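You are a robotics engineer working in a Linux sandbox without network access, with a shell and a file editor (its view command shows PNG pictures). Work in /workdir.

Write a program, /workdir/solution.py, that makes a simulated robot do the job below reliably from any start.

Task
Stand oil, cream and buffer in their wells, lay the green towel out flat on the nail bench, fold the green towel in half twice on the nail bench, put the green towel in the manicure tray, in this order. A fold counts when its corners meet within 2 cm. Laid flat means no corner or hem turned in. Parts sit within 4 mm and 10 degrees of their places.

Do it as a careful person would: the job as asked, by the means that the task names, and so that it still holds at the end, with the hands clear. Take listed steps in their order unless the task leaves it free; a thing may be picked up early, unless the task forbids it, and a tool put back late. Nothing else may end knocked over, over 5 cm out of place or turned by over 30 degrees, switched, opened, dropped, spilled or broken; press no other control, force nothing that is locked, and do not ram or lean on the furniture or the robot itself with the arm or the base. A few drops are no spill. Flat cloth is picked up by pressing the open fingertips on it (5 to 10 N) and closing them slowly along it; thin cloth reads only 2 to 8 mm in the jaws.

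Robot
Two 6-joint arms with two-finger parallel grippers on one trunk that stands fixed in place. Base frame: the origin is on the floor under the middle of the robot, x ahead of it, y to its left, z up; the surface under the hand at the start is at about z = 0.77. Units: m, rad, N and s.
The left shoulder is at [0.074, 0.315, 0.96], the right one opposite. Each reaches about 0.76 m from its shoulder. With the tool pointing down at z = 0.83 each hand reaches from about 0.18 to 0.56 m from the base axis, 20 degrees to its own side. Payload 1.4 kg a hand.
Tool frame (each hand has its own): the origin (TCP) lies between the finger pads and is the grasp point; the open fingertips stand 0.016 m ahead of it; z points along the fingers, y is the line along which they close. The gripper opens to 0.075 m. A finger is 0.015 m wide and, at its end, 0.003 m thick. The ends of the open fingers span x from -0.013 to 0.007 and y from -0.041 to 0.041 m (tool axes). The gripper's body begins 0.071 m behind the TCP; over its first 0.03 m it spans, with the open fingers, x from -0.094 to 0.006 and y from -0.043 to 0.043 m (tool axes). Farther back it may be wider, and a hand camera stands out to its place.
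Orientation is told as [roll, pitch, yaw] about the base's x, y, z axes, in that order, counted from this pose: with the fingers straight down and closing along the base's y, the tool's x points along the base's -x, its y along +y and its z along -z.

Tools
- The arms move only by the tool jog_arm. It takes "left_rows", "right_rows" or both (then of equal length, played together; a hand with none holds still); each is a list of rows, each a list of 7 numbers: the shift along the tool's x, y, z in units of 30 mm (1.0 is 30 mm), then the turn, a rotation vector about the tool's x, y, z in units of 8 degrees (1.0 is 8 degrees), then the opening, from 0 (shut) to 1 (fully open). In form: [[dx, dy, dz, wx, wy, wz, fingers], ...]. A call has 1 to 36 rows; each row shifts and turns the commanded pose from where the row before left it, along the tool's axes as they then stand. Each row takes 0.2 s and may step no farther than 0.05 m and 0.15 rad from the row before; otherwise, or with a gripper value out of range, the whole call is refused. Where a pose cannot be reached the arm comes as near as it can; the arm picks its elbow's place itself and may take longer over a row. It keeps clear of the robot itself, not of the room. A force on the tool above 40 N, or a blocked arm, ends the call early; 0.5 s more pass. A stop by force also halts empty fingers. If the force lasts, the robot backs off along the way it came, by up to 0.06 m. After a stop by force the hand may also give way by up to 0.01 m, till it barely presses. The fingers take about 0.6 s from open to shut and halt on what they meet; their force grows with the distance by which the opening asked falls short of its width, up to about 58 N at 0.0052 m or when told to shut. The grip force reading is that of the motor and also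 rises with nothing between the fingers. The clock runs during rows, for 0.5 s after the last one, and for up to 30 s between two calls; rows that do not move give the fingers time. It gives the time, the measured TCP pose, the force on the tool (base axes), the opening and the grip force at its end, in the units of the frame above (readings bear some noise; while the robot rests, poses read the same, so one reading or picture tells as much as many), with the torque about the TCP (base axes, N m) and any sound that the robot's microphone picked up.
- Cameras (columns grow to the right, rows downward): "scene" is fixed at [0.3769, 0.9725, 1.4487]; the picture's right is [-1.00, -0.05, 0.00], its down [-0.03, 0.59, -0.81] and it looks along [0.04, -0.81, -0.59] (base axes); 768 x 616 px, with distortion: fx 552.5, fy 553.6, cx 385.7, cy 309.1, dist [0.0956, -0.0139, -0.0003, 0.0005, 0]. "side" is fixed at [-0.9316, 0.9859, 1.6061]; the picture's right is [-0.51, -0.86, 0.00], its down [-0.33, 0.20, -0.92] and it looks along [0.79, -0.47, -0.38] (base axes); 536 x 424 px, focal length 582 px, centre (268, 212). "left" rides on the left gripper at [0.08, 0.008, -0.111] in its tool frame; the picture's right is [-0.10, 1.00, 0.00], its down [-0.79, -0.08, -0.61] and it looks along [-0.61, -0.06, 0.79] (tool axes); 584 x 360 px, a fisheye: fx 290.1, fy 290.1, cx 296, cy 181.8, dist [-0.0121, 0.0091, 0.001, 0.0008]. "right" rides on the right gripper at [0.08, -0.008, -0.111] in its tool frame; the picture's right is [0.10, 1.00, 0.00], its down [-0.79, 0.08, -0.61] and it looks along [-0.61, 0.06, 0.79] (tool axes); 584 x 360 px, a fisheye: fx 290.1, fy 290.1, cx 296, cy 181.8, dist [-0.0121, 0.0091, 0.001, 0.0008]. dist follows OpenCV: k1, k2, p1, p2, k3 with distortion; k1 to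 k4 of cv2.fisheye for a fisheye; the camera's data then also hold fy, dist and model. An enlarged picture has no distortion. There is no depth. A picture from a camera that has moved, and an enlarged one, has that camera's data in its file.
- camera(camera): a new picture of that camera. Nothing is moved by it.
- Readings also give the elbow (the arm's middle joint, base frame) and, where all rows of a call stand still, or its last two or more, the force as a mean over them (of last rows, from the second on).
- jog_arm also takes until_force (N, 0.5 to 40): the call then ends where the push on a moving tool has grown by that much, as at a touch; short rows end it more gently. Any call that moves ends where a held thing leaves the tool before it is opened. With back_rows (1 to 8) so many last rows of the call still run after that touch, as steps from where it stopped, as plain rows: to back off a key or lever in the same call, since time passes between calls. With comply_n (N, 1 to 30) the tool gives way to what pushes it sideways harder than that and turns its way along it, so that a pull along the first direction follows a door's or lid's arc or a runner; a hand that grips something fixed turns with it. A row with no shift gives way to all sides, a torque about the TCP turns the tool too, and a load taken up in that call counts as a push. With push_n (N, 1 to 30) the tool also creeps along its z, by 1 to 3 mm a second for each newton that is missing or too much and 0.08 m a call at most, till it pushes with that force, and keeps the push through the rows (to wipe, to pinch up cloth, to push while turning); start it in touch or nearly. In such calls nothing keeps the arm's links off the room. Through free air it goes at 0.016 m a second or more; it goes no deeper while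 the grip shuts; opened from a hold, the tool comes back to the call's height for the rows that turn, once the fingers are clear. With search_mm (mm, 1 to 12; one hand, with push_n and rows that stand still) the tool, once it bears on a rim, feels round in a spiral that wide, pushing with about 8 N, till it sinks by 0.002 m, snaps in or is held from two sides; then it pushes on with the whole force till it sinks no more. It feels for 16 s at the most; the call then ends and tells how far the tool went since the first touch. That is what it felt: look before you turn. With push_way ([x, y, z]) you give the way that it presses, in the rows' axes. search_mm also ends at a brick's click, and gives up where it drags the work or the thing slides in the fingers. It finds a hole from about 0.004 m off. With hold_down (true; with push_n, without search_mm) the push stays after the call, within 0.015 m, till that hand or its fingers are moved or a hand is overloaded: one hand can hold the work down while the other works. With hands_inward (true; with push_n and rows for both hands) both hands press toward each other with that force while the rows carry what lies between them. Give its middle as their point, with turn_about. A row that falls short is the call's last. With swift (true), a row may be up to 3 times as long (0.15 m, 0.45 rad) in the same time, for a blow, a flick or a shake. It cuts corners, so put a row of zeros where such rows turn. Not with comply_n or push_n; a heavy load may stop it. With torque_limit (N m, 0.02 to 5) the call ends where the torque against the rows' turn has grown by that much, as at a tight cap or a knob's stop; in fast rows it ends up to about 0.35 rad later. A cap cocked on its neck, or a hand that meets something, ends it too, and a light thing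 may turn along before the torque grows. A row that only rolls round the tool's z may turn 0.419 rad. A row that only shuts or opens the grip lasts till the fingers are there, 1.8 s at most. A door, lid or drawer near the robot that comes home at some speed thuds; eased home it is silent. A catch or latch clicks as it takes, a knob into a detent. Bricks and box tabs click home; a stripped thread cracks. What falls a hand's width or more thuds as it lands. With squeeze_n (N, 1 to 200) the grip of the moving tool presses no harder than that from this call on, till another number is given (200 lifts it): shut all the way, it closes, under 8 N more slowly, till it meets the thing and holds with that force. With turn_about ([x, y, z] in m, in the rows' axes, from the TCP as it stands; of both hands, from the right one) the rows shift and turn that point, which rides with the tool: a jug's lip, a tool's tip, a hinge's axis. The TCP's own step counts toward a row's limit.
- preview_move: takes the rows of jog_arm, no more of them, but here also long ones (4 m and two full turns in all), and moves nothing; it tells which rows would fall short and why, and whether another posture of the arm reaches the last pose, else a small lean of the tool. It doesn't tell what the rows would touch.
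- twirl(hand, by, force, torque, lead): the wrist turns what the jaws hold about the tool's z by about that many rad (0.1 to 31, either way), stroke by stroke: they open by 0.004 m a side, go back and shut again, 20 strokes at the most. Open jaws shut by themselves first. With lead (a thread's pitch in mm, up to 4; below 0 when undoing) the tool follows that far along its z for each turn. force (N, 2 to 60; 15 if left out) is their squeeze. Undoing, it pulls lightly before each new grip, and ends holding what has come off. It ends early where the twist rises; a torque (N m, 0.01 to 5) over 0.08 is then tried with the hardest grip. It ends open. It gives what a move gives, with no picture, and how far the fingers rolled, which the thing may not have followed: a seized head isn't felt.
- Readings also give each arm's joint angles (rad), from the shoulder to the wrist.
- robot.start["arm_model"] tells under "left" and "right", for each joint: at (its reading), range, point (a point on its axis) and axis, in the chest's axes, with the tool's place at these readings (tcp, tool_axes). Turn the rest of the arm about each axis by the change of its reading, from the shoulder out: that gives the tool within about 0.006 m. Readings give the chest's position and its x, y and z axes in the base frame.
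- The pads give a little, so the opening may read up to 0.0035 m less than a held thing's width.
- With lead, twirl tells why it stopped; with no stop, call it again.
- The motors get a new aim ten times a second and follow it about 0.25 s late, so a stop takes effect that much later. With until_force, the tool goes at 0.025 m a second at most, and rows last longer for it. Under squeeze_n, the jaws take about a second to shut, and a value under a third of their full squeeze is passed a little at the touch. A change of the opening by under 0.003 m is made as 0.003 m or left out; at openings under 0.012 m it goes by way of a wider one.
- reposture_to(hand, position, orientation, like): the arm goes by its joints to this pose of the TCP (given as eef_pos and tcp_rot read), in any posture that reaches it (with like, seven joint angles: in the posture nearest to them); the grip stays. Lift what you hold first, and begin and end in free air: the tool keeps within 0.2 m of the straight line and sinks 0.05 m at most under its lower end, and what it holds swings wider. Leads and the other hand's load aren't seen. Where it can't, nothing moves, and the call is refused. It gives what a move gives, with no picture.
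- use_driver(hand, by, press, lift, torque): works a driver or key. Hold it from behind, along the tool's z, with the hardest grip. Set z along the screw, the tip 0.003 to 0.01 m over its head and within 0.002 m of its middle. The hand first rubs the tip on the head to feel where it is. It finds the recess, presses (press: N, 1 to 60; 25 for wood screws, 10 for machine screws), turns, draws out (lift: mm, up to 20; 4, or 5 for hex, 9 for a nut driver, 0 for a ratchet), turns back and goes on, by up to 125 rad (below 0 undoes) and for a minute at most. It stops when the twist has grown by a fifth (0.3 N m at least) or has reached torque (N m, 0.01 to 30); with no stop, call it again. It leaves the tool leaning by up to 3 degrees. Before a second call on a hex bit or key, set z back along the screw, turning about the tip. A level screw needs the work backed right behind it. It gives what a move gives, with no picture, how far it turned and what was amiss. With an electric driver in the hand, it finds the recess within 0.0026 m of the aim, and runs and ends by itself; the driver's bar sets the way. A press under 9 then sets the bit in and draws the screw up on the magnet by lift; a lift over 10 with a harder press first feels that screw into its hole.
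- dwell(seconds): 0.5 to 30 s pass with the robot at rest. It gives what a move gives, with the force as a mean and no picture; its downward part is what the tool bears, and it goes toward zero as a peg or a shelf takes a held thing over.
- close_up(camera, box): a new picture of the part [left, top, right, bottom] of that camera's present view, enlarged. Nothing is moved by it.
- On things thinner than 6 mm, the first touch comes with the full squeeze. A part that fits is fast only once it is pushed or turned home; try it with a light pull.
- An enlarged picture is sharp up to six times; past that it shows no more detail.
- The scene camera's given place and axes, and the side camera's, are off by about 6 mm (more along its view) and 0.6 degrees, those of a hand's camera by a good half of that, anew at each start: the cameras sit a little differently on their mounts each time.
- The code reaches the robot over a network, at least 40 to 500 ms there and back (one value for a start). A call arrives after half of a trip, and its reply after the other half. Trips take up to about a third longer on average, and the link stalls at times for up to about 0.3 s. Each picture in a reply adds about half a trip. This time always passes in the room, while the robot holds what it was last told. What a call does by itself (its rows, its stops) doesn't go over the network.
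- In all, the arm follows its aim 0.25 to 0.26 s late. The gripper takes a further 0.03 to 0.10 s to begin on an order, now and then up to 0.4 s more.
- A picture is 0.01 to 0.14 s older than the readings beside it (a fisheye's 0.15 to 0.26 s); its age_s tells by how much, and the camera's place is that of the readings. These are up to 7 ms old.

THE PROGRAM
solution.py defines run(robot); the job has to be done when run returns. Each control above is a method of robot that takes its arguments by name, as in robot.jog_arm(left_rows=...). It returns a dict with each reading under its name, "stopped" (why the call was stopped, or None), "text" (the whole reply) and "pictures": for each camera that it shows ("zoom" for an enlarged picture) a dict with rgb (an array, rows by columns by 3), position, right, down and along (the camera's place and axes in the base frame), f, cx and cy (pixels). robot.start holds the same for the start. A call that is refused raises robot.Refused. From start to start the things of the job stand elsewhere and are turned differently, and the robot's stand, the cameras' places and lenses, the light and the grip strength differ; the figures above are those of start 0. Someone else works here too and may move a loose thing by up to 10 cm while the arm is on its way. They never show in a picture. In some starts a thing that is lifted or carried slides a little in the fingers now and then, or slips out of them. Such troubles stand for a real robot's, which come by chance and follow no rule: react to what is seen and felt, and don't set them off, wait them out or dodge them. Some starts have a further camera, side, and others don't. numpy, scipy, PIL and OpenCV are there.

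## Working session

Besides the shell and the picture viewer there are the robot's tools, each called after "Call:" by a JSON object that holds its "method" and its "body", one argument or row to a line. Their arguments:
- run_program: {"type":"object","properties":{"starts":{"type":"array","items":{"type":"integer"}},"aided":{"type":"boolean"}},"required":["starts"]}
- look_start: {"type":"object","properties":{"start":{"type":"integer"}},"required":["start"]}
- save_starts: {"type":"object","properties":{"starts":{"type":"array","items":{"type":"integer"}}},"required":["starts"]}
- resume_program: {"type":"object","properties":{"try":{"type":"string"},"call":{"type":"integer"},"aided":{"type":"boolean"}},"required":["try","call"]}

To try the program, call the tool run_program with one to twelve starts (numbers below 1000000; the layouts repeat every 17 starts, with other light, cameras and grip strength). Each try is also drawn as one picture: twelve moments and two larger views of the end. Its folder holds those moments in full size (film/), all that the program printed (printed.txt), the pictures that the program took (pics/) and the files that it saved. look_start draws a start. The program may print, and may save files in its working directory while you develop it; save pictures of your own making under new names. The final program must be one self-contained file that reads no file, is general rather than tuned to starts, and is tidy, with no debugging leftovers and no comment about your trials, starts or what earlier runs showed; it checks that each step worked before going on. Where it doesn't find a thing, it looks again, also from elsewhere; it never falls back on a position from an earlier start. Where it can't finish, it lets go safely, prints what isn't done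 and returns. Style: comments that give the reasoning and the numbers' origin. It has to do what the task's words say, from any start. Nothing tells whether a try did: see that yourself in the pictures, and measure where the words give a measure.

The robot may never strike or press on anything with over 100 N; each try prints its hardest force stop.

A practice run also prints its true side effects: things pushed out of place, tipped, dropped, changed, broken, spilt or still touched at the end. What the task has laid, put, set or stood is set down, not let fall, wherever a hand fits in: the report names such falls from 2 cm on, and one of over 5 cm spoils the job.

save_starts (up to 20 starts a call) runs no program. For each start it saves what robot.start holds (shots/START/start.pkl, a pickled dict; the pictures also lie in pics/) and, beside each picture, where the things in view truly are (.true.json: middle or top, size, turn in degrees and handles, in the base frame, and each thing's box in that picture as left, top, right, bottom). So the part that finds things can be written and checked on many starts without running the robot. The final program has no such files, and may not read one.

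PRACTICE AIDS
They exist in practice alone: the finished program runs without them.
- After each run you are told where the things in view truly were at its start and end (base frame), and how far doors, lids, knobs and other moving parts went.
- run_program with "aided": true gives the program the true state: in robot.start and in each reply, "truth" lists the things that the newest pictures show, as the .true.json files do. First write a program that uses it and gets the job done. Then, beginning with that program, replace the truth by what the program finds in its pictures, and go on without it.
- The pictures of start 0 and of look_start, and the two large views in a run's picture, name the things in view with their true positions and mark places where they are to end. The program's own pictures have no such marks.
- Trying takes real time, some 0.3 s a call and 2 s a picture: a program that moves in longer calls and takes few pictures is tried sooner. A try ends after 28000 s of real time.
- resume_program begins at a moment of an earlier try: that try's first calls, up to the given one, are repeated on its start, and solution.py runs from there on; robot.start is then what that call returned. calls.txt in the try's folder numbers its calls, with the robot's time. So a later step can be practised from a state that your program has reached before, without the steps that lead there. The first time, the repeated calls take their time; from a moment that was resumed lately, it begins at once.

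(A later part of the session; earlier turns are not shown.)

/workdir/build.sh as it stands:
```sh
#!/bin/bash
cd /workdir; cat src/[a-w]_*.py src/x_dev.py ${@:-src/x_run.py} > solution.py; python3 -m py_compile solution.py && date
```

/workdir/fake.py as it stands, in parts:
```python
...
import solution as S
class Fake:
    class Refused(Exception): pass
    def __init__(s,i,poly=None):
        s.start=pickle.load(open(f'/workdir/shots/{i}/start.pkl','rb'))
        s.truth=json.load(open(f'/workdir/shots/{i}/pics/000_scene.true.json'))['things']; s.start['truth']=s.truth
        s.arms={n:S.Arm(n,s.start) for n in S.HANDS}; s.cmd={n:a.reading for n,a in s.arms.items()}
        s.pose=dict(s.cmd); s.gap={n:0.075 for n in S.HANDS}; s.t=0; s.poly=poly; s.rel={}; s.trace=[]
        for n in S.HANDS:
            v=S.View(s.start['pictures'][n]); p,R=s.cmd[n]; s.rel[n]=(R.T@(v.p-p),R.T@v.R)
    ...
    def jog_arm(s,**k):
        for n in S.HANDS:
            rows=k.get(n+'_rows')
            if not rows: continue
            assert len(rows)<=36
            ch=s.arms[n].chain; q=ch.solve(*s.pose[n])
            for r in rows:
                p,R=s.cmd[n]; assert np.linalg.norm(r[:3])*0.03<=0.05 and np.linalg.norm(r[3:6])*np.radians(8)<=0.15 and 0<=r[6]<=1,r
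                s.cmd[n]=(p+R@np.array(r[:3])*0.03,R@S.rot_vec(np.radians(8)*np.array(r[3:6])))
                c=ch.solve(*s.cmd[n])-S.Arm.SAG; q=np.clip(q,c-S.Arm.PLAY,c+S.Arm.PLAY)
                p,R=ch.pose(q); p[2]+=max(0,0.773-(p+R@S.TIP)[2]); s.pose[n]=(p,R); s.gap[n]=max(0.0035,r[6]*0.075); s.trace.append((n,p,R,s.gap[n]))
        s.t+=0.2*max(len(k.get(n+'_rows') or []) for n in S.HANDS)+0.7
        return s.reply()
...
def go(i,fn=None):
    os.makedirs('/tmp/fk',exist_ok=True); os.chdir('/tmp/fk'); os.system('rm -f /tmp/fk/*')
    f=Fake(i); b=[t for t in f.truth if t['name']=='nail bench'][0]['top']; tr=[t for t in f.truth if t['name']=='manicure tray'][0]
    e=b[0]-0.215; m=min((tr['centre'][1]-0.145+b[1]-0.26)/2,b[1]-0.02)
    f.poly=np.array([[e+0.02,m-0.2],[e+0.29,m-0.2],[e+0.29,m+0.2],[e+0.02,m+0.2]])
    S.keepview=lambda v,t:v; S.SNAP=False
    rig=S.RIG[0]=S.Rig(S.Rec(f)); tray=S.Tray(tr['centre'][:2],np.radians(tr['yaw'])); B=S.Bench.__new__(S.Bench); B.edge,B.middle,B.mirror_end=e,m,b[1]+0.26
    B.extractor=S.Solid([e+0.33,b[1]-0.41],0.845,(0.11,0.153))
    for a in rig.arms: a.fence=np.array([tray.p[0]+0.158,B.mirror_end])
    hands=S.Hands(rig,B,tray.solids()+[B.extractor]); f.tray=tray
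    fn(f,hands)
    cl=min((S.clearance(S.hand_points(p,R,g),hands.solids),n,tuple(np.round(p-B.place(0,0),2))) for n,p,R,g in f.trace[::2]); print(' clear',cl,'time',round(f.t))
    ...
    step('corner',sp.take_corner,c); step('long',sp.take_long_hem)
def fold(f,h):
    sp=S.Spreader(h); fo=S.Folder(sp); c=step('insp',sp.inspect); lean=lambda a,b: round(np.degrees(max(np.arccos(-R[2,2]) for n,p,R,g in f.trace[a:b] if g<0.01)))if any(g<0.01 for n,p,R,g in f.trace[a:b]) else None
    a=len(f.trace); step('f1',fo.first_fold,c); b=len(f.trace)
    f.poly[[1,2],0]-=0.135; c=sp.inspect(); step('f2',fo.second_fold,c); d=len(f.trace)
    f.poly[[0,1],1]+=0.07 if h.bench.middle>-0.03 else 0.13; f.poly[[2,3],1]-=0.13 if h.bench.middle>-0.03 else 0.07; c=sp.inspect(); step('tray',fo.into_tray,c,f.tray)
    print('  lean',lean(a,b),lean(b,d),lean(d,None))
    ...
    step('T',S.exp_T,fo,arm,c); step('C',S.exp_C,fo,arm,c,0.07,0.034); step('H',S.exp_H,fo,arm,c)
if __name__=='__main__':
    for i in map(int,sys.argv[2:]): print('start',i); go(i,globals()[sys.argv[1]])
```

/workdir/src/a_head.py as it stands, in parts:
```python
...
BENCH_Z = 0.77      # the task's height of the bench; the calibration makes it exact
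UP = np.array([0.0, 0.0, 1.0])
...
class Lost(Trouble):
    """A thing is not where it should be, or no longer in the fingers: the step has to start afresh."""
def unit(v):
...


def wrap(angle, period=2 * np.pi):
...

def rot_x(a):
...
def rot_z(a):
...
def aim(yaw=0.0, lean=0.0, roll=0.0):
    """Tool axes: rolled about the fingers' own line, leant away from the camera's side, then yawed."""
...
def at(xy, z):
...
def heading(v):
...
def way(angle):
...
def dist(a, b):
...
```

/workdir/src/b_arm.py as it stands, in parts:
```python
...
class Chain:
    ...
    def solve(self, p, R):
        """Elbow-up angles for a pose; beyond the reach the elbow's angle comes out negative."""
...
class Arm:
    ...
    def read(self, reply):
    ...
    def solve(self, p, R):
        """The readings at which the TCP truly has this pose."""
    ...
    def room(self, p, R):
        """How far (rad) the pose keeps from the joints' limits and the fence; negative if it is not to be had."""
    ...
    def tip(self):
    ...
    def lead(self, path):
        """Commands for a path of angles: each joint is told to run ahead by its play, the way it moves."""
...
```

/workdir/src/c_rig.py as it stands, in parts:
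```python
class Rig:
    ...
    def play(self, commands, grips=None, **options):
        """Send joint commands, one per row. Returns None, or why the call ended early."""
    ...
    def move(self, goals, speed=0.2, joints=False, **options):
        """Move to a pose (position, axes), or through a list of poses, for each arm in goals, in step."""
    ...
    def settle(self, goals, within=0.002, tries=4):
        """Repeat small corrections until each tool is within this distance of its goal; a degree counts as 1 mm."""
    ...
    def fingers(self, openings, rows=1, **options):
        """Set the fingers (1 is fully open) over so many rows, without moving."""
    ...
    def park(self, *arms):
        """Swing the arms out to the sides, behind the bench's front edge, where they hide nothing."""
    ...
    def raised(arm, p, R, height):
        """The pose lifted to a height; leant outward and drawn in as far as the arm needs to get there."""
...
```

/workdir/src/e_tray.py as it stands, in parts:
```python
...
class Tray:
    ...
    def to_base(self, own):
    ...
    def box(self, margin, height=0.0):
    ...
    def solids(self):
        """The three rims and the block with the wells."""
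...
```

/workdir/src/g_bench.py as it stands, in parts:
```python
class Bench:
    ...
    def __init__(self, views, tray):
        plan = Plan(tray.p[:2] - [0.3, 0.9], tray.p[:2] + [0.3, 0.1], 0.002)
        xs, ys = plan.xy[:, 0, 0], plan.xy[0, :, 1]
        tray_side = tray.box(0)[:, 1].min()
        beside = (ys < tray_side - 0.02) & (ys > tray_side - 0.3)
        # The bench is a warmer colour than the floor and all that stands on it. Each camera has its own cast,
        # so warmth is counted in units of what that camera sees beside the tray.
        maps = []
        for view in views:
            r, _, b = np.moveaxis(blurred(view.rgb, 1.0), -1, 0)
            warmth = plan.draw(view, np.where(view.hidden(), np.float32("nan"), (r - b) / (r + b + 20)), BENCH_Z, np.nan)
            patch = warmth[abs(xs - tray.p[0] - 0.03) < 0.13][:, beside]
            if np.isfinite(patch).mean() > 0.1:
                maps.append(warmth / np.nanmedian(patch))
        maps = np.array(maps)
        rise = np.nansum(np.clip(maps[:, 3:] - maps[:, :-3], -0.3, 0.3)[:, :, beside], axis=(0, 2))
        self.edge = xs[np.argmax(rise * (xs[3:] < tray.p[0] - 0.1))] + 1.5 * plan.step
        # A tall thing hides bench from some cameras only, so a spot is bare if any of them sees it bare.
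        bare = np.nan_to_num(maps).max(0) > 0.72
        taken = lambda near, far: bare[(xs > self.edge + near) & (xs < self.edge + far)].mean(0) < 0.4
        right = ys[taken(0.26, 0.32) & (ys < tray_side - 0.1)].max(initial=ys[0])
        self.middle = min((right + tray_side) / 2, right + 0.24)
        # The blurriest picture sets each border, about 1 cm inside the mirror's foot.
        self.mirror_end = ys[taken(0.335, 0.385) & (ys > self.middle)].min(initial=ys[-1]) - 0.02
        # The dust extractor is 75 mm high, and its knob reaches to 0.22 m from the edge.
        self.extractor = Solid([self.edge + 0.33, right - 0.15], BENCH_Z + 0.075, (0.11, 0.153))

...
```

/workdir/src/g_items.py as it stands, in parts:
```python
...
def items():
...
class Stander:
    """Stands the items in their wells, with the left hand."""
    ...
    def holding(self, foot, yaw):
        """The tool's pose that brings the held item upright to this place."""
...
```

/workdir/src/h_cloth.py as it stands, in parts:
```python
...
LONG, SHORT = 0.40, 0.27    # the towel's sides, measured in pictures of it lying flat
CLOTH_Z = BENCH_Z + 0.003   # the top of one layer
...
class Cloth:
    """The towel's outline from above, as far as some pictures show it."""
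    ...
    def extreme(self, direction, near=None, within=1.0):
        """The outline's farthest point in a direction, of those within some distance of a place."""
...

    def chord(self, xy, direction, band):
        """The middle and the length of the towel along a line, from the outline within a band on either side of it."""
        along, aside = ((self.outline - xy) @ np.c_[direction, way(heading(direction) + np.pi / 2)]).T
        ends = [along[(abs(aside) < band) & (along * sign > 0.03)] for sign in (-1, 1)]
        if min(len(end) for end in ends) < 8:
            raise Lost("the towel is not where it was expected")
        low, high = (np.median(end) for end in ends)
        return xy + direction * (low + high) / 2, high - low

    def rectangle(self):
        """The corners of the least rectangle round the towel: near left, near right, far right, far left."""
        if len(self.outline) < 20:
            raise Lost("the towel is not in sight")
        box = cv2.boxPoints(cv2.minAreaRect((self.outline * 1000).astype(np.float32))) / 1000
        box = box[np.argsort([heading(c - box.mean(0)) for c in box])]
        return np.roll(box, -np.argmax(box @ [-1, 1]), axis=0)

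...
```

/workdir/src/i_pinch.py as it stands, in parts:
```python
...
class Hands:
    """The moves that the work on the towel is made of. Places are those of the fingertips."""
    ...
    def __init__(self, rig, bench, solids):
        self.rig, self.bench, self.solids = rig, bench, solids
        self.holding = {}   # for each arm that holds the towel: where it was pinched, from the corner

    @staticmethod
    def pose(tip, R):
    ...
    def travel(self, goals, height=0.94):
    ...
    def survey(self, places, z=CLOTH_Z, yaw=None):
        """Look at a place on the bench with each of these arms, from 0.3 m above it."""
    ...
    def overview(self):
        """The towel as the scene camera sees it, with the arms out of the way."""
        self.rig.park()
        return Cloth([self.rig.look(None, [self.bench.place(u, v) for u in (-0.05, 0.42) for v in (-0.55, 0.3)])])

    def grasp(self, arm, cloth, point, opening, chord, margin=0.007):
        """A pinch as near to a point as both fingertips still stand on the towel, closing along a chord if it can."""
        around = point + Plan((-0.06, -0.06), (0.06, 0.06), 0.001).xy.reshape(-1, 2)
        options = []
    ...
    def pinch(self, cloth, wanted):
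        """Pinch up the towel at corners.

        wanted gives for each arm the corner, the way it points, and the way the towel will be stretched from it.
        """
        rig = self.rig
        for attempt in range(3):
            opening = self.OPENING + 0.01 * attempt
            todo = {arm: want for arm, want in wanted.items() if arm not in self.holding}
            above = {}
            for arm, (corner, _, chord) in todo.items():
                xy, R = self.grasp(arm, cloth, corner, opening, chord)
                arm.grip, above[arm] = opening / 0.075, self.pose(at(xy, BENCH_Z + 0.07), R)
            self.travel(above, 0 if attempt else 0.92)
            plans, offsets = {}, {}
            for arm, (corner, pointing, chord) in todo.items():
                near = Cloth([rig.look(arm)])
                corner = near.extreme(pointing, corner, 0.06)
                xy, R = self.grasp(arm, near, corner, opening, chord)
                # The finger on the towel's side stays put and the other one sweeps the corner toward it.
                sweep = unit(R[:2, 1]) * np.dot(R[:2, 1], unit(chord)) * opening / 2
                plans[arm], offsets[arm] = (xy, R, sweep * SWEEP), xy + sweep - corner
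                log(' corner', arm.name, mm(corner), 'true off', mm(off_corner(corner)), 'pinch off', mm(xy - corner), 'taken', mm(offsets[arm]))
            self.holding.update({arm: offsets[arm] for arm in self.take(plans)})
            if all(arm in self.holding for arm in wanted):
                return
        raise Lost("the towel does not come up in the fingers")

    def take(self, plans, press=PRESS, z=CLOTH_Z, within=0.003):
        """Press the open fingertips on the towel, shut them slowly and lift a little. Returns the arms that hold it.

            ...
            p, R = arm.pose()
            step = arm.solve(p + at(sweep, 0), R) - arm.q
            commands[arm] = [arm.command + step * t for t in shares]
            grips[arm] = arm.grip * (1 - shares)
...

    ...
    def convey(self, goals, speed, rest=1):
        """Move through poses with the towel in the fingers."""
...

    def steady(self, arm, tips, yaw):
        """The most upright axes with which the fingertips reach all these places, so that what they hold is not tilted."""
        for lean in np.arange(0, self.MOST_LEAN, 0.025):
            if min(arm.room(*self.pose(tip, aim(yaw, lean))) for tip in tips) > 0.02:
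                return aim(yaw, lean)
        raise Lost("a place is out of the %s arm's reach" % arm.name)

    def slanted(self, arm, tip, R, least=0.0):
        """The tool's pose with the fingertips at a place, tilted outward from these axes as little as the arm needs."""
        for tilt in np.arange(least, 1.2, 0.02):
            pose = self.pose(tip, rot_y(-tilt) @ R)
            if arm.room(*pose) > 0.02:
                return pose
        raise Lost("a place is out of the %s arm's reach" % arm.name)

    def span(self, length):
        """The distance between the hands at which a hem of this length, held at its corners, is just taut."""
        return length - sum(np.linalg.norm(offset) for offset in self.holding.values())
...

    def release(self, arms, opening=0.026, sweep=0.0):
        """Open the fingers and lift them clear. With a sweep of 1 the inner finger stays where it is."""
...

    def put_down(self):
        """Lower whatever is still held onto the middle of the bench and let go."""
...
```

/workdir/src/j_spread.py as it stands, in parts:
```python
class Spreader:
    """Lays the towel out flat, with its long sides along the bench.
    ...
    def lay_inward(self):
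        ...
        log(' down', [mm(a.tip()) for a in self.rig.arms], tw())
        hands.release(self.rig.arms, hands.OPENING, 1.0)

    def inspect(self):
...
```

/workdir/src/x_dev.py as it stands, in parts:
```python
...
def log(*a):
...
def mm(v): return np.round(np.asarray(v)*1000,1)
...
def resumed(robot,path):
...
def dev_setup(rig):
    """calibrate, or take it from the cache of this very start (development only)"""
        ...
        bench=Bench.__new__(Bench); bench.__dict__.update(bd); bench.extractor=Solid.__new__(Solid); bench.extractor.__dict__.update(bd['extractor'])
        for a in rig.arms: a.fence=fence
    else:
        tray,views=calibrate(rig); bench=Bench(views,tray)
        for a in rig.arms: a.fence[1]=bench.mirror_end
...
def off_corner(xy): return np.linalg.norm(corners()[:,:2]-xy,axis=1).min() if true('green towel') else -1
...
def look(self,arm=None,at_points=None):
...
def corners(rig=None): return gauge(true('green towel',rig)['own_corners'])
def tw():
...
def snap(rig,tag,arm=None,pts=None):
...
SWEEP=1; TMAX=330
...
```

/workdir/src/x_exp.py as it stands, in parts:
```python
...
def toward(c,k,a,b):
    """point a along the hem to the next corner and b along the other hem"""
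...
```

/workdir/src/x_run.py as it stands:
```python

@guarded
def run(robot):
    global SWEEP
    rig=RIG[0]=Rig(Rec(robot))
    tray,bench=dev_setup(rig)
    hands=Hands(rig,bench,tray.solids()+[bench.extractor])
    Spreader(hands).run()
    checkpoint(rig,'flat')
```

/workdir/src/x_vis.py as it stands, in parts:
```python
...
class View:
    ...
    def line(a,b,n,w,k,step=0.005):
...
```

```bash
cd /workdir && cp src/k_fold.py v/k_fold_tent.py && python3 - <<'E'
import re
s=open('src/i_pinch.py').read()
old=s[s.index("    def release(self"):s.index("    def put_down")]
new='''    def release(self, arms, opening=0.026, toward=None, away=(0, 0, 0)):
        """Open the fingers, draw them away and lift them clear.

        A hand for which toward has a direction moves that way as it opens, so that its other finger stays put.
        """
        rig, commands, grips = self.rig, {}, {}
        for arm in arms:
            p, R = arm.pose()
            side = np.sign(np.dot(R[:, 1], toward[arm])) if toward else 0
            step = arm.solve(p + side * R[:, 1] * opening / 2, R) - arm.q
            commands[arm] = arm.lead([arm.q + step * t for t in np.linspace(0, 1, 6)[1:]])
            grips[arm] = np.linspace(0, opening / 0.075, 6)[1:]
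            self.holding.pop(arm, None)
        if rig.play(commands, grips):
            rig.fingers({arm: opening / 0.075 for arm in arms})
        if any(away): log(' open', tw(), snap(rig, 'open', arms[0]))
        poses = {arm: (arm.pose()[0] + away, arm.pose()[1]) for arm in arms}
        rig.move({arm: [(p, R), rig.raised(arm, p, R, p[2] + 0.07)] for arm, (p, R) in poses.items()}, speed=0.15)

'''
s=s.replace(old,new)
s=s.replace("step = arm.solve(p + at(sweep, 0), R) - arm.q\n            commands[arm] = [arm.command + step * t","self.pinched[arm] = arm.tip()[:2] + sweep\n            step = arm.solve(p + at(sweep, -0.001), R) - arm.q\n            commands[arm] = [arm.command + step * t")
s=s.replace("from the corner\n","from the corner\n        self.pinched = {}   # for each arm: where the spot that it pinched last had lain\n",1)
old=s[s.index("    def steady(self"):s.index("    def slanted")]
new='''    def steady(self, arm, tips, yaw):
        """The most upright axes with which the fingertips reach all these places, so that what they hold is not tilted."""
        return aim(yaw, self.least_lean(arm, [(tip, yaw, 0.0) for tip in tips]))

    @staticmethod
    def tilted(yaw, lean, tilt):
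        """Tool axes that are leant, and then tilted toward the side of the left finger."""
        return rot_z(yaw) @ rot_x(tilt) @ aim(0, lean)

    def least_lean(self, arm, stops):
        """The least lean that does for all these places of the fingertips, each with its yaw and tilt."""
        for lean in np.arange(0, self.MOST_LEAN, 0.025):
            if min(arm.room(*self.pose(tip, self.tilted(yaw, lean, tilt))) for tip, yaw, tilt in stops) > 0.02:
                return lean
        raise Lost("a place is out of the %s arm's reach" % arm.name)

'''
s=s.replace(old,new)
s=s.replace("sweep * SWEEP), xy","sweep), xy")
open('src/i_pinch.py','w').write(s)
s=open('src/j_spread.py').read()
s=s.replace("hands.release(self.rig.arms, hands.OPENING, 1.0)","hands.release(self.rig.arms, hands.OPENING, {arm: (0, arm.side, 0) for arm in self.rig.arms})")
open('src/j_spread.py','w').write(s)
s=open('src/h_cloth.py').read()
old=s[s.index("    def chord(self"):s.index("    def rectangle")]
new='''    def border(self, xy, direction, band):
        """Where the towel ends on a line from a place on it, from the outline within a band on either side of it."""
        along, aside = ((self.outline - xy) @ np.c_[direction, way(heading(direction) + np.pi / 2)]).T
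        ends = along[(abs(aside) < band) & (along > 0.02)]
        if len(ends) < 8:
            raise Lost("the towel is not where it was expected")
        return xy + direction * np.median(ends)

    def centre(self, xy, direction, band):
        """The middle between the towel's two borders on a line."""
        return (self.border(xy, direction, band) + self.border(xy, -direction, band)) / 2

'''
s=s.replace(old,new); open('src/h_cloth.py','w').write(s)
E
cat > src/k_fold.py <<'E'

class Folder:
    """Folds the flat towel twice and puts it in the tray."""

    INSET = 0.03    # how far from the short hems the first fold is pinched

    def __init__(self, spreader):
        self.spreader, self.hands, self.rig, self.bench = spreader, spreader.hands, spreader.rig, spreader.bench
        # The once folded towel is laid where the right hand reaches both its ends, clear of the tray.
        self.home = np.array([self.bench.edge + 0.09, min(-0.135, self.bench.middle - 0.015)])

    @staticmethod
    def axes(cloth):
        """The middle of the towel's rectangle, the way of its longer sides (to the left), and its length and width."""
        a, b, c, _ = corners = cloth.rectangle()
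        long, short = sorted([a - b, c - b], key=np.linalg.norm, reverse=True)
        return corners.mean(0), unit(long) * np.sign(long[1]), np.linalg.norm(long), np.linalg.norm(short)

    def hover(self, places, opening, height=0.05):
        """Bring the open fingers over places, each given with the tool's axes."""
        for arm in places:
            arm.grip = opening / 0.075
        self.hands.travel({arm: self.hands.slanted(arm, at(xy, BENCH_Z + height), R) for arm, (xy, R) in places.items()}, 0.9)

    def lift(self, plans, height, least, press=Hands.PRESS):
        """Pinch up the towel where its top lies so high; the jaws have to read at least so much."""
        hands = self.hands
        hands.holding = {arm: np.zeros(2) for arm in hands.take(plans, press, BENCH_Z + height, 0.0015)}
        if min(arm.gap for arm in plans) < least:
            raise Lost("the towel does not come up in the fingers")

    def first_fold(self, cloth):
        """Long hem onto long hem, with both hands.

        A pinch leaves a ripple that would spoil the corners' meeting, so the towel is pinched on the line of the fold.
        Lifted, its halves hang side by side with their corners free, and they are drawn down onto the bench together.
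        """
        hands, rig = self.hands, self.rig
        middle, along, _, _ = self.axes(cloth)
        ahead = way(heading(along) - np.pi / 2)
        places = {}
        for arm in rig.arms:
            xy = middle + arm.side * along * (LONG / 2 - self.INSET)
            places[arm] = xy, hands.steady(arm, [at(xy, BENCH_Z + h) for h in (-0.01, 0.03)], heading(-arm.side * along))
        self.hover(places, hands.OPENING)
        for arm, (xy, R) in places.items():
            centre = Cloth([rig.look(arm)]).centre(xy, ahead, 0.018)
            C = corners(); ends = C[np.argsort(C[:, 1] * arm.side)[2:], :2]  #DEV
            log(' centre', arm.name, mm(centre - xy), 'true', mm(np.dot(ends.mean(0) - centre, ahead)), mm(dist(*ends)))
            places[arm] = centre, R
        self.lift({arm: (xy, R, (0, 0)) for arm, (xy, R) in places.items()}, 0.003, 0.003)
        span, depth = dist(*(xy for xy, _ in places.values())), SHORT / 2 - hands.OPENING / 2
        routes = {}
        for arm, (xy, R) in places.items():
            end, R = np.array([self.bench.edge + 0.04, self.home[1] + arm.side * span / 2]), rot_z(-heading(ahead)) @ R
            # The way down is shallow while the hems touch, so that both halves trail and neither can splay forward.
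            routes[arm] = [hands.slanted(arm, at(xy, BENCH_Z + depth + 0.02), places[arm][1])] + [
                hands.slanted(arm, at(end + [back, 0], BENCH_Z + h), R, 0.35) for back, h in (
                    (depth + 0.05, depth + 0.025), (depth + 0.04, depth + 0.01), (depth - 0.025, depth - 0.025),
                    (0.03, 0.035), (0, 0.012))]
        hands.convey({arm: route[:2] for arm, route in routes.items()}, 0.12, rest=3)
        log(' hangs', [mm(a.gap) for a in rig.arms], [mm(a.tip()) for a in rig.arms], [round(np.degrees(a.lean())) for a in rig.arms], tw())
        hands.convey({arm: route[2:] for arm, route in routes.items()}, 0.1)
        log(' down', [mm(a.tip()) for a in rig.arms], tw())
        hands.release(rig.arms, 0.04)

    def see_strip(self):
        return self.hands.survey({arm: self.home + [0, 0.16 * arm.side] for arm in self.rig.arms}, CLOTH_Z + 0.003, 0.0)

    def second_fold(self, cloth, outside=-0.006, tilt=0.8, short=0.0):
        """Short hem onto short hem: the right hand turns the left half over like a page, and the other stays as it lies."""
        hands, rig, arm, opening = self.hands, self.rig, self.rig.right, self.hands.OPENING
        middle, along, _, width = self.axes(cloth)
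        ahead = way(heading(along) - np.pi / 2)
        start, goal = (cloth.extreme(ahead + side * along) for side in (1, -1))
        along = unit(start - goal)
        ahead = way(heading(along) - np.pi / 2)
        yaw, xy = heading(ahead), start - ahead * width / 2 - along * (opening / 2 - outside)
        first = -0.1 * (outside > 0)
        lean = hands.least_lean(arm, [(at(xy + 0.01 * along, BENCH_Z + h), yaw, first) for h in (-0.01, 0.04)])
        R = hands.tilted(yaw, lean, first)
        rig.park(rig.left)
        self.hover({arm: (xy, R)}, opening)
        near = Cloth([rig.look(arm)], CLOTH_Z + 0.003)
        log(' ends', mm(start), mm(goal), 'near', mm(near.extreme(ahead + along, start, 0.05) - start), 'true', mm(off_corner(start)), mm(off_corner(goal)), 'hem', mm(near.border(xy - 0.02 * along, along, 0.012) - start), tw())
        start = near.extreme(ahead + along, start, 0.05)
        xy = near.border(xy - 0.02 * along, along, 0.012) - along * (opening / 2 - outside)
        self.lift({arm: (xy, R, -along * opening / 2)}, 0.006, 0.002)
        # The pinched spot is to end on its own mirror image in the line of the fold.
        spot = hands.pinched[arm]
        end = spot - along * (2 * np.dot(spot - (start + goal) / 2, along) - short)
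        # The arc keeps inside the circle round the fold, so that the lower half is never pulled at.
        route = [hands.pose(at(spot + share * (end - spot), BENCH_Z + h), hands.tilted(yaw, lean, turn * tilt))
                 for share, h, turn in ((0.15, 0.06, 0), (0.5, 0.1, 0.3), (0.8, 0.075, 0.7), (0.94, 0.04, 1), (1, 0.016, 1))]
        hands.convey({arm: route}, 0.1)
        rig.settle({arm: route[-1]}, 0.003, 1)
        log(' down', mm(arm.gap), mm(arm.tip() - at(end, BENCH_Z)), tw(), snap(rig, 'down', None, around(arm.tip(), 0, 0.1)), snap(rig, 'down', arm))
        # Freed, the pinched hem springs open. The lower finger is then drawn out from under it.
        hands.release([arm], 0.055, {arm: UP}, at(-0.06 * along, 0.01))

    def see_packet(self):
        return self.hands.survey({self.rig.right: self.home - [0, 0.1]}, CLOTH_Z + 0.008, 0.0)

    def into_tray(self, cloth, tray, opening=0.055):
        """Take the packet by its fold, which holds all layers together, and draw it over the rim into the open part."""
        hands, rig, arm = self.hands, self.rig, self.rig.left
        middle, along, length, _ = self.axes(cloth)
        ahead = way(heading(along) - np.pi / 2)
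        # One finger stands on the bench beside the fold and pushes it up against the other, which pins the packet.
        yaw, xy = heading(ahead), middle + along * (length / 2 + 0.012 - opening / 2)
        lean = hands.least_lean(arm, [(at(xy - along * back, BENCH_Z + h), yaw, -0.2)
                                      for back in (0, 0.04) for h in (-0.01, 0.04)])
        R = hands.tilted(yaw, lean, -0.2)
        rig.park(rig.right)
        self.hover({arm: (xy, R)}, opening, 0.06)
        near = Cloth([rig.look(arm)], BENCH_Z + 0.014)
        seen = near.border(xy - 0.03 * along, along, 0.02) + along * (0.012 - opening / 2)
        log(' fold', mm(seen - xy), 'lean', round(np.degrees(lean)))
        self.lift({arm: (seen, R, -along * opening / 2)}, 0.008, 0.006)
        lengthwise = way(wrap(tray.yaw - np.pi / 4, np.pi) + np.pi / 4)
        goal, put = tray.to_base(tray.OPEN_MIDDLE)[:2], heading(lengthwise) - np.pi / 2
        route = [hands.pose(at(hands.pinched[arm] + 0.05 * along, BENCH_Z + 0.05), R)] + [
            hands.pose(at(goal + s * lengthwise, BENCH_Z + h), hands.tilted(put, lean, -0.2))
            for s, h in ((-0.25, 0.06), (-0.17, 0.065), (0.0, 0.06), (0.06, 0.045), (0.075, 0.022))]
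        hands.convey({arm: route[:4]}, 0.12)
        log(' enters', mm(arm.gap), tw(), snap(rig, 'enter', None, around(arm.tip() - [0, 0.07, 0], -0.06, 0.0)))
        hands.convey({arm: route[4:]}, 0.1)
        log(' down', mm(arm.tip()), tw(), snap(rig, 'down', arm))
        hands.release([arm], 0.035, {arm: at(lengthwise, 0)})
        return hands.survey({arm: goal}, tray.FLOOR + 0.009)
E
cat > src/x_f1.py <<'E'

def pairs():
    C=corners(); return 'pairs '+' '.join('%d%d:%s'%(a,b,np.round(1000*(C[a]-C[b])).astype(int).tolist()) for a,b in ((0,3),(1,2),(0,1),(3,2)) if dist(C[a],C[b])<0.15)+' max %.0f'%(1000*spread_of())
def spread_of():
    C=corners(); return max(dist(a,b) for a in C for b in C)
def resume_towel(robot,path):
    rig,d=resumed(robot,path); tray,bench=dev_setup(rig)
    hands=Hands(rig,bench,tray.solids()+[bench.extractor]); return rig,tray,bench,hands,Spreader(hands)
def around(p,h0=-0.25,h1=0.03): return [p+[a,b,h] for a in (-0.13,0.13) for b in (-0.15,0.15) for h in (h0,h1)]
def packet(fo,cloth):
    middle,along,L,W=fo.axes(cloth)
    log('packet',mm(middle),mm([L,W]),'turn %.0f'%np.degrees(heading(along)-np.pi/2),tw()); log(pairs())
    return middle,along,L,W
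def exp_C(fo,arm,cloth,op,press,z0,tray):
    hands,rig=fo.hands,fo.rig; middle,along,L,W=packet(fo,cloth)
    xy=middle; R=hands.steady(arm,[at(xy,BENCH_Z+h) for h in (-0.03,0.09)],heading(-arm.side*along))
    fo.hover({arm:(xy,R)},op,0.06)
    hands.take({arm:(xy,R,(0,0))},press,z=z0+0.012); hands.holding[arm]=np.zeros(2)
    if arm.gap>0.0115:
        hands.convey({arm:[hands.pose(at(xy,z0+0.075),R)]},0.1,rest=3)
    log(' hangs',mm(arm.gap),mm(arm.tip()),tw(),snap(rig,'hang',None,around(arm.tip(),-0.1)))
    hands.convey({arm:[hands.pose(at(xy,z0+0.012),R)]},0.1)
    hands.release([arm],op); return hands.survey({arm:xy},z0+0.009)
def unfold(fo,cloth):
    hands,rig,arm=fo.hands,fo.rig,fo.rig.right; middle,along,L,W=packet(fo,cloth); op=0.048; yaw=heading(along)-np.pi/2
    xy=middle-along*(L/2-0.012-op/2); spot=xy+along*op/2; end=spot+along*(0.41-2*0.06)
    stops=[(at(spot+s*(end-spot),BENCH_Z+h),yaw,0) for s,h in ((0.15,0.06),(0.5,0.1),(0.8,0.075),(0.94,0.04),(1,0.014))]
    R=hands.tilted(yaw,hands.least_lean(arm,stops+[(at(end+0.04*along,BENCH_Z+0.02),yaw,0)]),0)
    fo.hover({arm:(xy,R)},op); fo.lift({arm:(xy,R,along*op/2)},0.012,0.002)
    hands.convey({arm:[hands.pose(t,R) for t,_,_ in stops]},0.1)
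    log(' down',mm(arm.gap),tw()); hands.release([arm],0.055,{arm:at(along,0)})
@guarded
def run(robot):
    global SNAP
    rig,tray,bench,hands,sp=resume_towel(robot,'/workdir/runs/018_start12/ck_laid3.pkl')
    rig.park(rig.right)
    st=Stander(rig,tray,bench); st.run(); tray=st.tray
    fo=Folder(sp)
    fo.first_fold(sp.inspect()); cloth=fo.see_strip(); packet(fo,cloth)
    SNAP=True
    fo.second_fold(cloth); cloth=fo.see_packet(); packet(fo,cloth)
    if spread_of()>0.04:
        unfold(fo,cloth); cloth=fo.see_strip(); packet(fo,cloth)
        fo.second_fold(cloth,0.012); cloth=fo.see_packet(); packet(fo,cloth)
    cloth=fo.into_tray(cloth,tray)
    cloth=exp_C(fo,rig.left,cloth,0.07,0.034,tray.FLOOR,tray)
    packet(fo,cloth)
E
python3 - <<'E'
s=open('/workdir/fake.py').read()
a=s.index("def fold(f,h):"); b=s.index("if __name__")
s=s[:a]+'''def rect(x0,x1,y0,y1): return np.array([[x0,y0],[x1,y0],[x1,y1],[x0,y1]])
def fold(f,h):
    sp=S.Spreader(h); fo=S.Folder(sp); c=step('insp',sp.inspect); marks=[len(f.trace)]
    step('f1',fo.first_fold,c); marks.append(len(f.trace)); x,y=fo.home
    f.poly=rect(x-0.07,x+0.07,y-0.207,y+0.207); c=fo.see_strip(); step('f2',fo.second_fold,c); marks.append(len(f.trace))
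    if EXP: step('f2e',fo.second_fold,c,0.012)
    f.poly=rect(x-0.07,x+0.07,y-0.207,y+0.005); c=fo.see_packet()
    if EXP: step('unfold',S.unfold,fo,c)
    step('tray',fo.into_tray,c,f.tray); marks.append(len(f.trace))
    if EXP:
        x,y=f.tray.to_base(f.tray.OPEN_MIDDLE)[:2]; f.poly=rect(x-0.07,x+0.07,y-0.1,y+0.1); step('C',S.exp_C,fo,h.rig.left,h.survey({h.rig.left:np.array([x,y])}),0.07,0.034,0.776,f.tray)
    print('  lean',[[round(np.degrees(fn([np.arccos(-R[2,2]) for n,p,R,g in f.trace[a:b] if g<0.01] or [0]))) for fn in (min,max)] for a,b in zip(marks,marks[1:])],end='')
EXP=int(os.environ.get('EXP',0))
'''+s[b:]
s=s.replace("print('start',i);","print('start',i,end='');")
open('/workdir/fake.py','w').write(s)
E
./build.sh src/x_f1.py && EXP=1 python3 fake.py fold 12 && python3 fake.py fold 0 1 2 3 4 8 10 11 15 16
```

```text
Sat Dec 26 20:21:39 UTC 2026
start 12   tray Lost('the towel does not come up in the fingers') [('into_tray', 1811), ('lift', 1722)]
  lean [[0, 25], [9, 47], [10, 49]] clear (np.float64(0.04180003816854394), 'left', (np.float64(0.13), np.float64(0.37), np.float64(0.02))) time 149
start 0   tray Lost('the towel does not come up in the fingers') [('into_tray', 1811), ('lift', 1722)]
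  lean [[0, 20], [0, 46], [24, 24]] clear (np.float64(0.03943812591461458), 'right', (np.float64(0.09), np.float64(-0.35), np.float64(0.05))) time 80
start 1   tray Lost('the towel does not come up in the fingers') [('into_tray', 1811), ('lift', 1722)]
  lean [[0, 20], [0, 46], [24, 24]] clear (np.float64(0.03941373215946185), 'right', (np.float64(0.09), np.float64(-0.2), np.float64(0.05))) time 81
start 2   tray Lost('the towel does not come up in the fingers') [('into_tray', 1811), ('lift', 1722)]
  lean [[0, 20], [0, 46], [24, 24]] clear (np.float64(0.03943277923710585), 'right', (np.float64(0.09), np.float64(-0.34), np.float64(0.05))) time 80
start 3   tray Lost('the towel does not come up in the fingers') [('into_tray', 1811), ('lift', 1722)]
  lean [[0, 22], [9, 47], [34, 35]] clear (np.float64(0.029195314317293903), 'right', (np.float64(0.08), np.float64(0.16), np.float64(0.02))) time 78
start 4   tray Lost('the towel does not come up in the fingers') [('into_tray', 1811), ('lift', 1722)]
  lean [[0, 20], [0, 46], [25, 25]] clear (np.float64(0.0263082745543588), 'right', (np.float64(0.08), np.float64(0.16), np.float64(0.02))) time 77
start 8   tray Lost('the towel does not come up in the fingers') [('into_tray', 1811), ('lift', 1722)]
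  lean [[0, 20], [0, 46], [24, 24]] clear (np.float64(0.039455906552505846), 'right', (np.float64(0.09), np.float64(-0.26), np.float64(0.05))) time 79
start 10   tray Lost("a place is out of the left arm's reach") [('into_tray', 1803), ('least_lean', 1467)]
  lean [[0, 31], [20, 50], [0, 0]] clear (np.float64(0.029271684666629178), 'left', (np.float64(0.15), np.float64(0.18), np.float64(0.02))) time 59
start 11   tray Lost('the towel does not come up in the fingers') [('into_tray', 1811), ('lift', 1722)]
  lean [[0, 25], [9, 47], [34, 35]] clear (np.float64(0.0389882951426669), 'right', (np.float64(0.15), np.float64(-0.17), np.float64(0.03))) time 77
start 15   tray Lost('the towel does not come up in the fingers') [('into_tray', 1811), ('lift', 1722)]
  lean [[0, 20], [0, 46], [16, 16]] clear (np.float64(0.026600000555882408), 'right', (np.float64(0.09), np.float64(0.16), np.float64(0.02))) time 77
start 16   tray Lost('the towel does not come up in the fingers') [('into_tray', 1811), ('lift', 1722)]
  lean [[0, 22], [9, 47], [36, 36]] clear (np.float64(0.02683965969329565), 'right', (np.float64(0.08), np.float64(0.16), np.float64(0.02))) time 77
```

```bash
cd /workdir && sed -i 's/max(0.0035,r\[6\]\*0.075)/max(GAP[0],r[6]*0.075)/; s/^class Fake:/GAP=[0.0045]\nclass Fake:/; s/^def fold(f,h):/def fold(f,h):\n    GAP[0]=0.008/; s/B.edge,B.middle,B.mirror_end=e,m,b\[1\]+0.26/B.edge,B.middle,B.mirror_end,B.tray_side=e,m,b[1]+0.26,tray.box(0)[:,1].min()/' fake.py && python3 - <<'E'
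s=open('/workdir/src/k_fold.py').read()
s=s.replace("min(-0.135, self.bench.middle - 0.015)","min(-0.09, self.bench.tray_side - LONG / 2 - 0.03)")
s=s.replace("-0.2)","-0.25)")
open('/workdir/src/k_fold.py','w').write(s)
s=open('/workdir/src/g_bench.py').read()
s=s.replace("        tray_side = tray.box(0)","        self.tray_side = tray_side = tray.box(0)")
open('/workdir/src/g_bench.py','w').write(s)
s=open('/workdir/src/x_dev.py').read()
s=s.replace("        for a in rig.arms: a.fence=fence\n","        for a in rig.arms: a.fence=fence\n        bench.tray_side=tray.box(0)[:,1].min()\n")
open('/workdir/src/x_dev.py','w').write(s)
E
./build.sh src/x_f1.py && EXP=1 python3 fake.py fold 12 && python3 fake.py fold 0 1 2 3 4 8 10 11 15 16
```

```text
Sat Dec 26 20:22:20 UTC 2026
start 12  lean [[0, 20], [19, 49], [17, 54]] clear (np.float64(0.008263621659398868), 'left', (np.float64(0.13), np.float64(0.46), np.float64(0.03))) time 165
start 0  lean [[0, 20], [9, 47], [15, 15]] clear (np.float64(0.03906815825136267), 'left', (np.float64(0.05), np.float64(0.36), np.float64(0.08))) time 98
start 1  lean [[0, 20], [9, 47], [15, 16]] clear (np.float64(0.011787271947137579), 'left', (np.float64(0.18), np.float64(0.56), np.float64(0.03))) time 92
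start 2  lean [[0, 20], [9, 47], [15, 16]] clear (np.float64(0.011788083296970897), 'left', (np.float64(0.13), np.float64(0.46), np.float64(0.03))) time 89
start 3  lean [[0, 22], [12, 47], [28, 28]] clear (np.float64(0.011675040542338588), 'left', (np.float64(0.13), np.float64(0.46), np.float64(0.04))) time 90
start 4  lean [[0, 20], [0, 46], [21, 21]] clear (np.float64(0.01133466823774541), 'left', (np.float64(0.12), np.float64(0.46), np.float64(0.03))) time 90
start 8  lean [[0, 20], [9, 47], [15, 16]] clear (np.float64(0.008323432392970415), 'left', (np.float64(0.17), np.float64(0.49), np.float64(0.03))) time 89
start 10  lean [[0, 31], [29, 53], [30, 31]] clear (np.float64(0.006446454504684285), 'left', (np.float64(0.11), np.float64(0.46), np.float64(0.03))) time 89
start 11  lean [[0, 20], [20, 50], [21, 22]] clear (np.float64(0.011664681426709289), 'left', (np.float64(0.13), np.float64(0.45), np.float64(0.03))) time 90
start 15  lean [[0, 20], [0, 46], [14, 14]] clear (np.float64(0.008499310232675975), 'left', (np.float64(0.13), np.float64(0.46), np.float64(0.03))) time 89
start 16  lean [[0, 22], [10, 47], [29, 29]] clear (np.float64(0.011674582943619363), 'left', (np.float64(0.13), np.float64(0.46), np.float64(0.03))) time 91
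```

```bash
cd /workdir && python3 - <<'E'
s=open('/workdir/src/x_f1.py').read()
s=s.replace("""    rig.park(rig.right)
    st=Stander(rig,tray,bench); st.run(); tray=st.tray
""","""    rig.park()
    st=Stander(rig,tray,bench)
    try: st.run()
    except Trouble as t: log('TROUBLE',t)
    tray=st.tray
""")
open('/workdir/src/x_f1.py','w').write(s)
E
./build.sh src/x_f1.py
```

```text
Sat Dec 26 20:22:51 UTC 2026
```

Call:
{"method": "resume_program", "body": {
  "try": "018_start12",
  "call": 130,
  "aided": true
}}

```text
start 12: the program ran to its end; ended at 711 s after 231 calls; force stops 0; side effects: none; picture: runs/023_start12/film.png
truly, at the start (base frame, m): manicure tray middle [0.517, 0.395, 0.781], turned -90.0 degrees; cuticle oil middle [0.457, 0.32, 0.817], turned -80.0 degrees; hand cream middle [0.472, 0.465, 0.799], turned -105.0 degrees; nail buffer middle [0.442, 0.39, 0.821], turned -78.0 degrees; green towel middle [0.471, -0.302, 0.796], its own corners [[0.513, -0.245, 0.773], [0.363, -0.262, 0.773], [0.385, -0.25, 0.81], [0.585, -0.409, 0.791]], 24% lying open; nail bench top [0.572, 0.065, 0.77], turned -90.0 degrees; manicure tray top [0.487, 0.395, 0.776], turned -90.0 degrees
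truly, at the end (base frame, m): manicure tray middle [0.517, 0.395, 0.781], turned -90.0 degrees; cuticle oil middle [0.622, 0.479, 0.817], turned -109.0 degrees; hand cream middle [0.622, 0.394, 0.799], turned -15.0 degrees; nail buffer middle [0.622, 0.31, 0.821], turned -87.0 degrees; green towel middle [0.468, 0.39, 0.795], its own corners [[0.467, 0.511, 0.78], [0.508, 0.388, 0.801], [0.515, 0.379, 0.804], [0.523, 0.38, 0.817]], 22% lying open; nail bench top [0.572, 0.065, 0.77], turned -90.0 degrees; make-up mirror switch middle [0.693, 0.415, 0.811], turned to -18.0 degrees (shut -18.0, open 18.0); make-up mirror middle [0.732, 0.505, 0.995], turned -90.0 degrees; pink t-shirt middle [0.509, -0.559, 0.803], its own corners (two of the hem, then the upper outer ends) [[0.5, -0.479, 0.771], [0.51, -0.551, 0.771], [0.409, -0.607, 0.771], [0.581, -0.503, 0.771]], the middle of its top edge [0.484, -0.644, 0.775], 20% lying open; blank swatch middle [0.452, -0.785, 0.777], turned -90.0 degrees; make-up mirror cord middle [0.845, 0.457, 0.788]; dust extractor switch middle [0.581, -0.44, 0.799], turned to -18.0 degrees (shut -18.0, open 18.0); make-up mirror plug middle [0.89, 0.425, 0.875], turned -90.0 degrees; remover dispenser middle [0.842, 0.245, 0.817], turned -90.0 degrees
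truly, parts that move: dust extractor drawer slides from 0 (shut) to 160 (open) mm: -0 at the start, -0 to -0 on the way, -0 at the end; dust extractor switch turns from -18 (shut) to 18 (open) degrees: -18 at the start, -18 to -18 on the way, -18 at the end; make-up mirror switch turns from -18 (shut) to 18 (open) degrees: -18 at the start, -18 to -18 on the way, -18 at the end; nail cupboard right door turns from 0 (shut) to 100 (open) degrees: 0 at the start, 0 to 0 on the way, 0 at the end; wax heater dial turns from 0 (shut) to 180 (open) degrees: 0 at the start, 0 to 0 on the way, 0 at the end; nail cupboard left door turns from 0 (shut) to 100 (open) degrees: 0 at the start, 0 to 0 on the way, 0 at the end; nail drill switch slides from 0 (shut) to 12 (open) mm: -0 at the start, -0 to -0 on the way, -0 at the end
```

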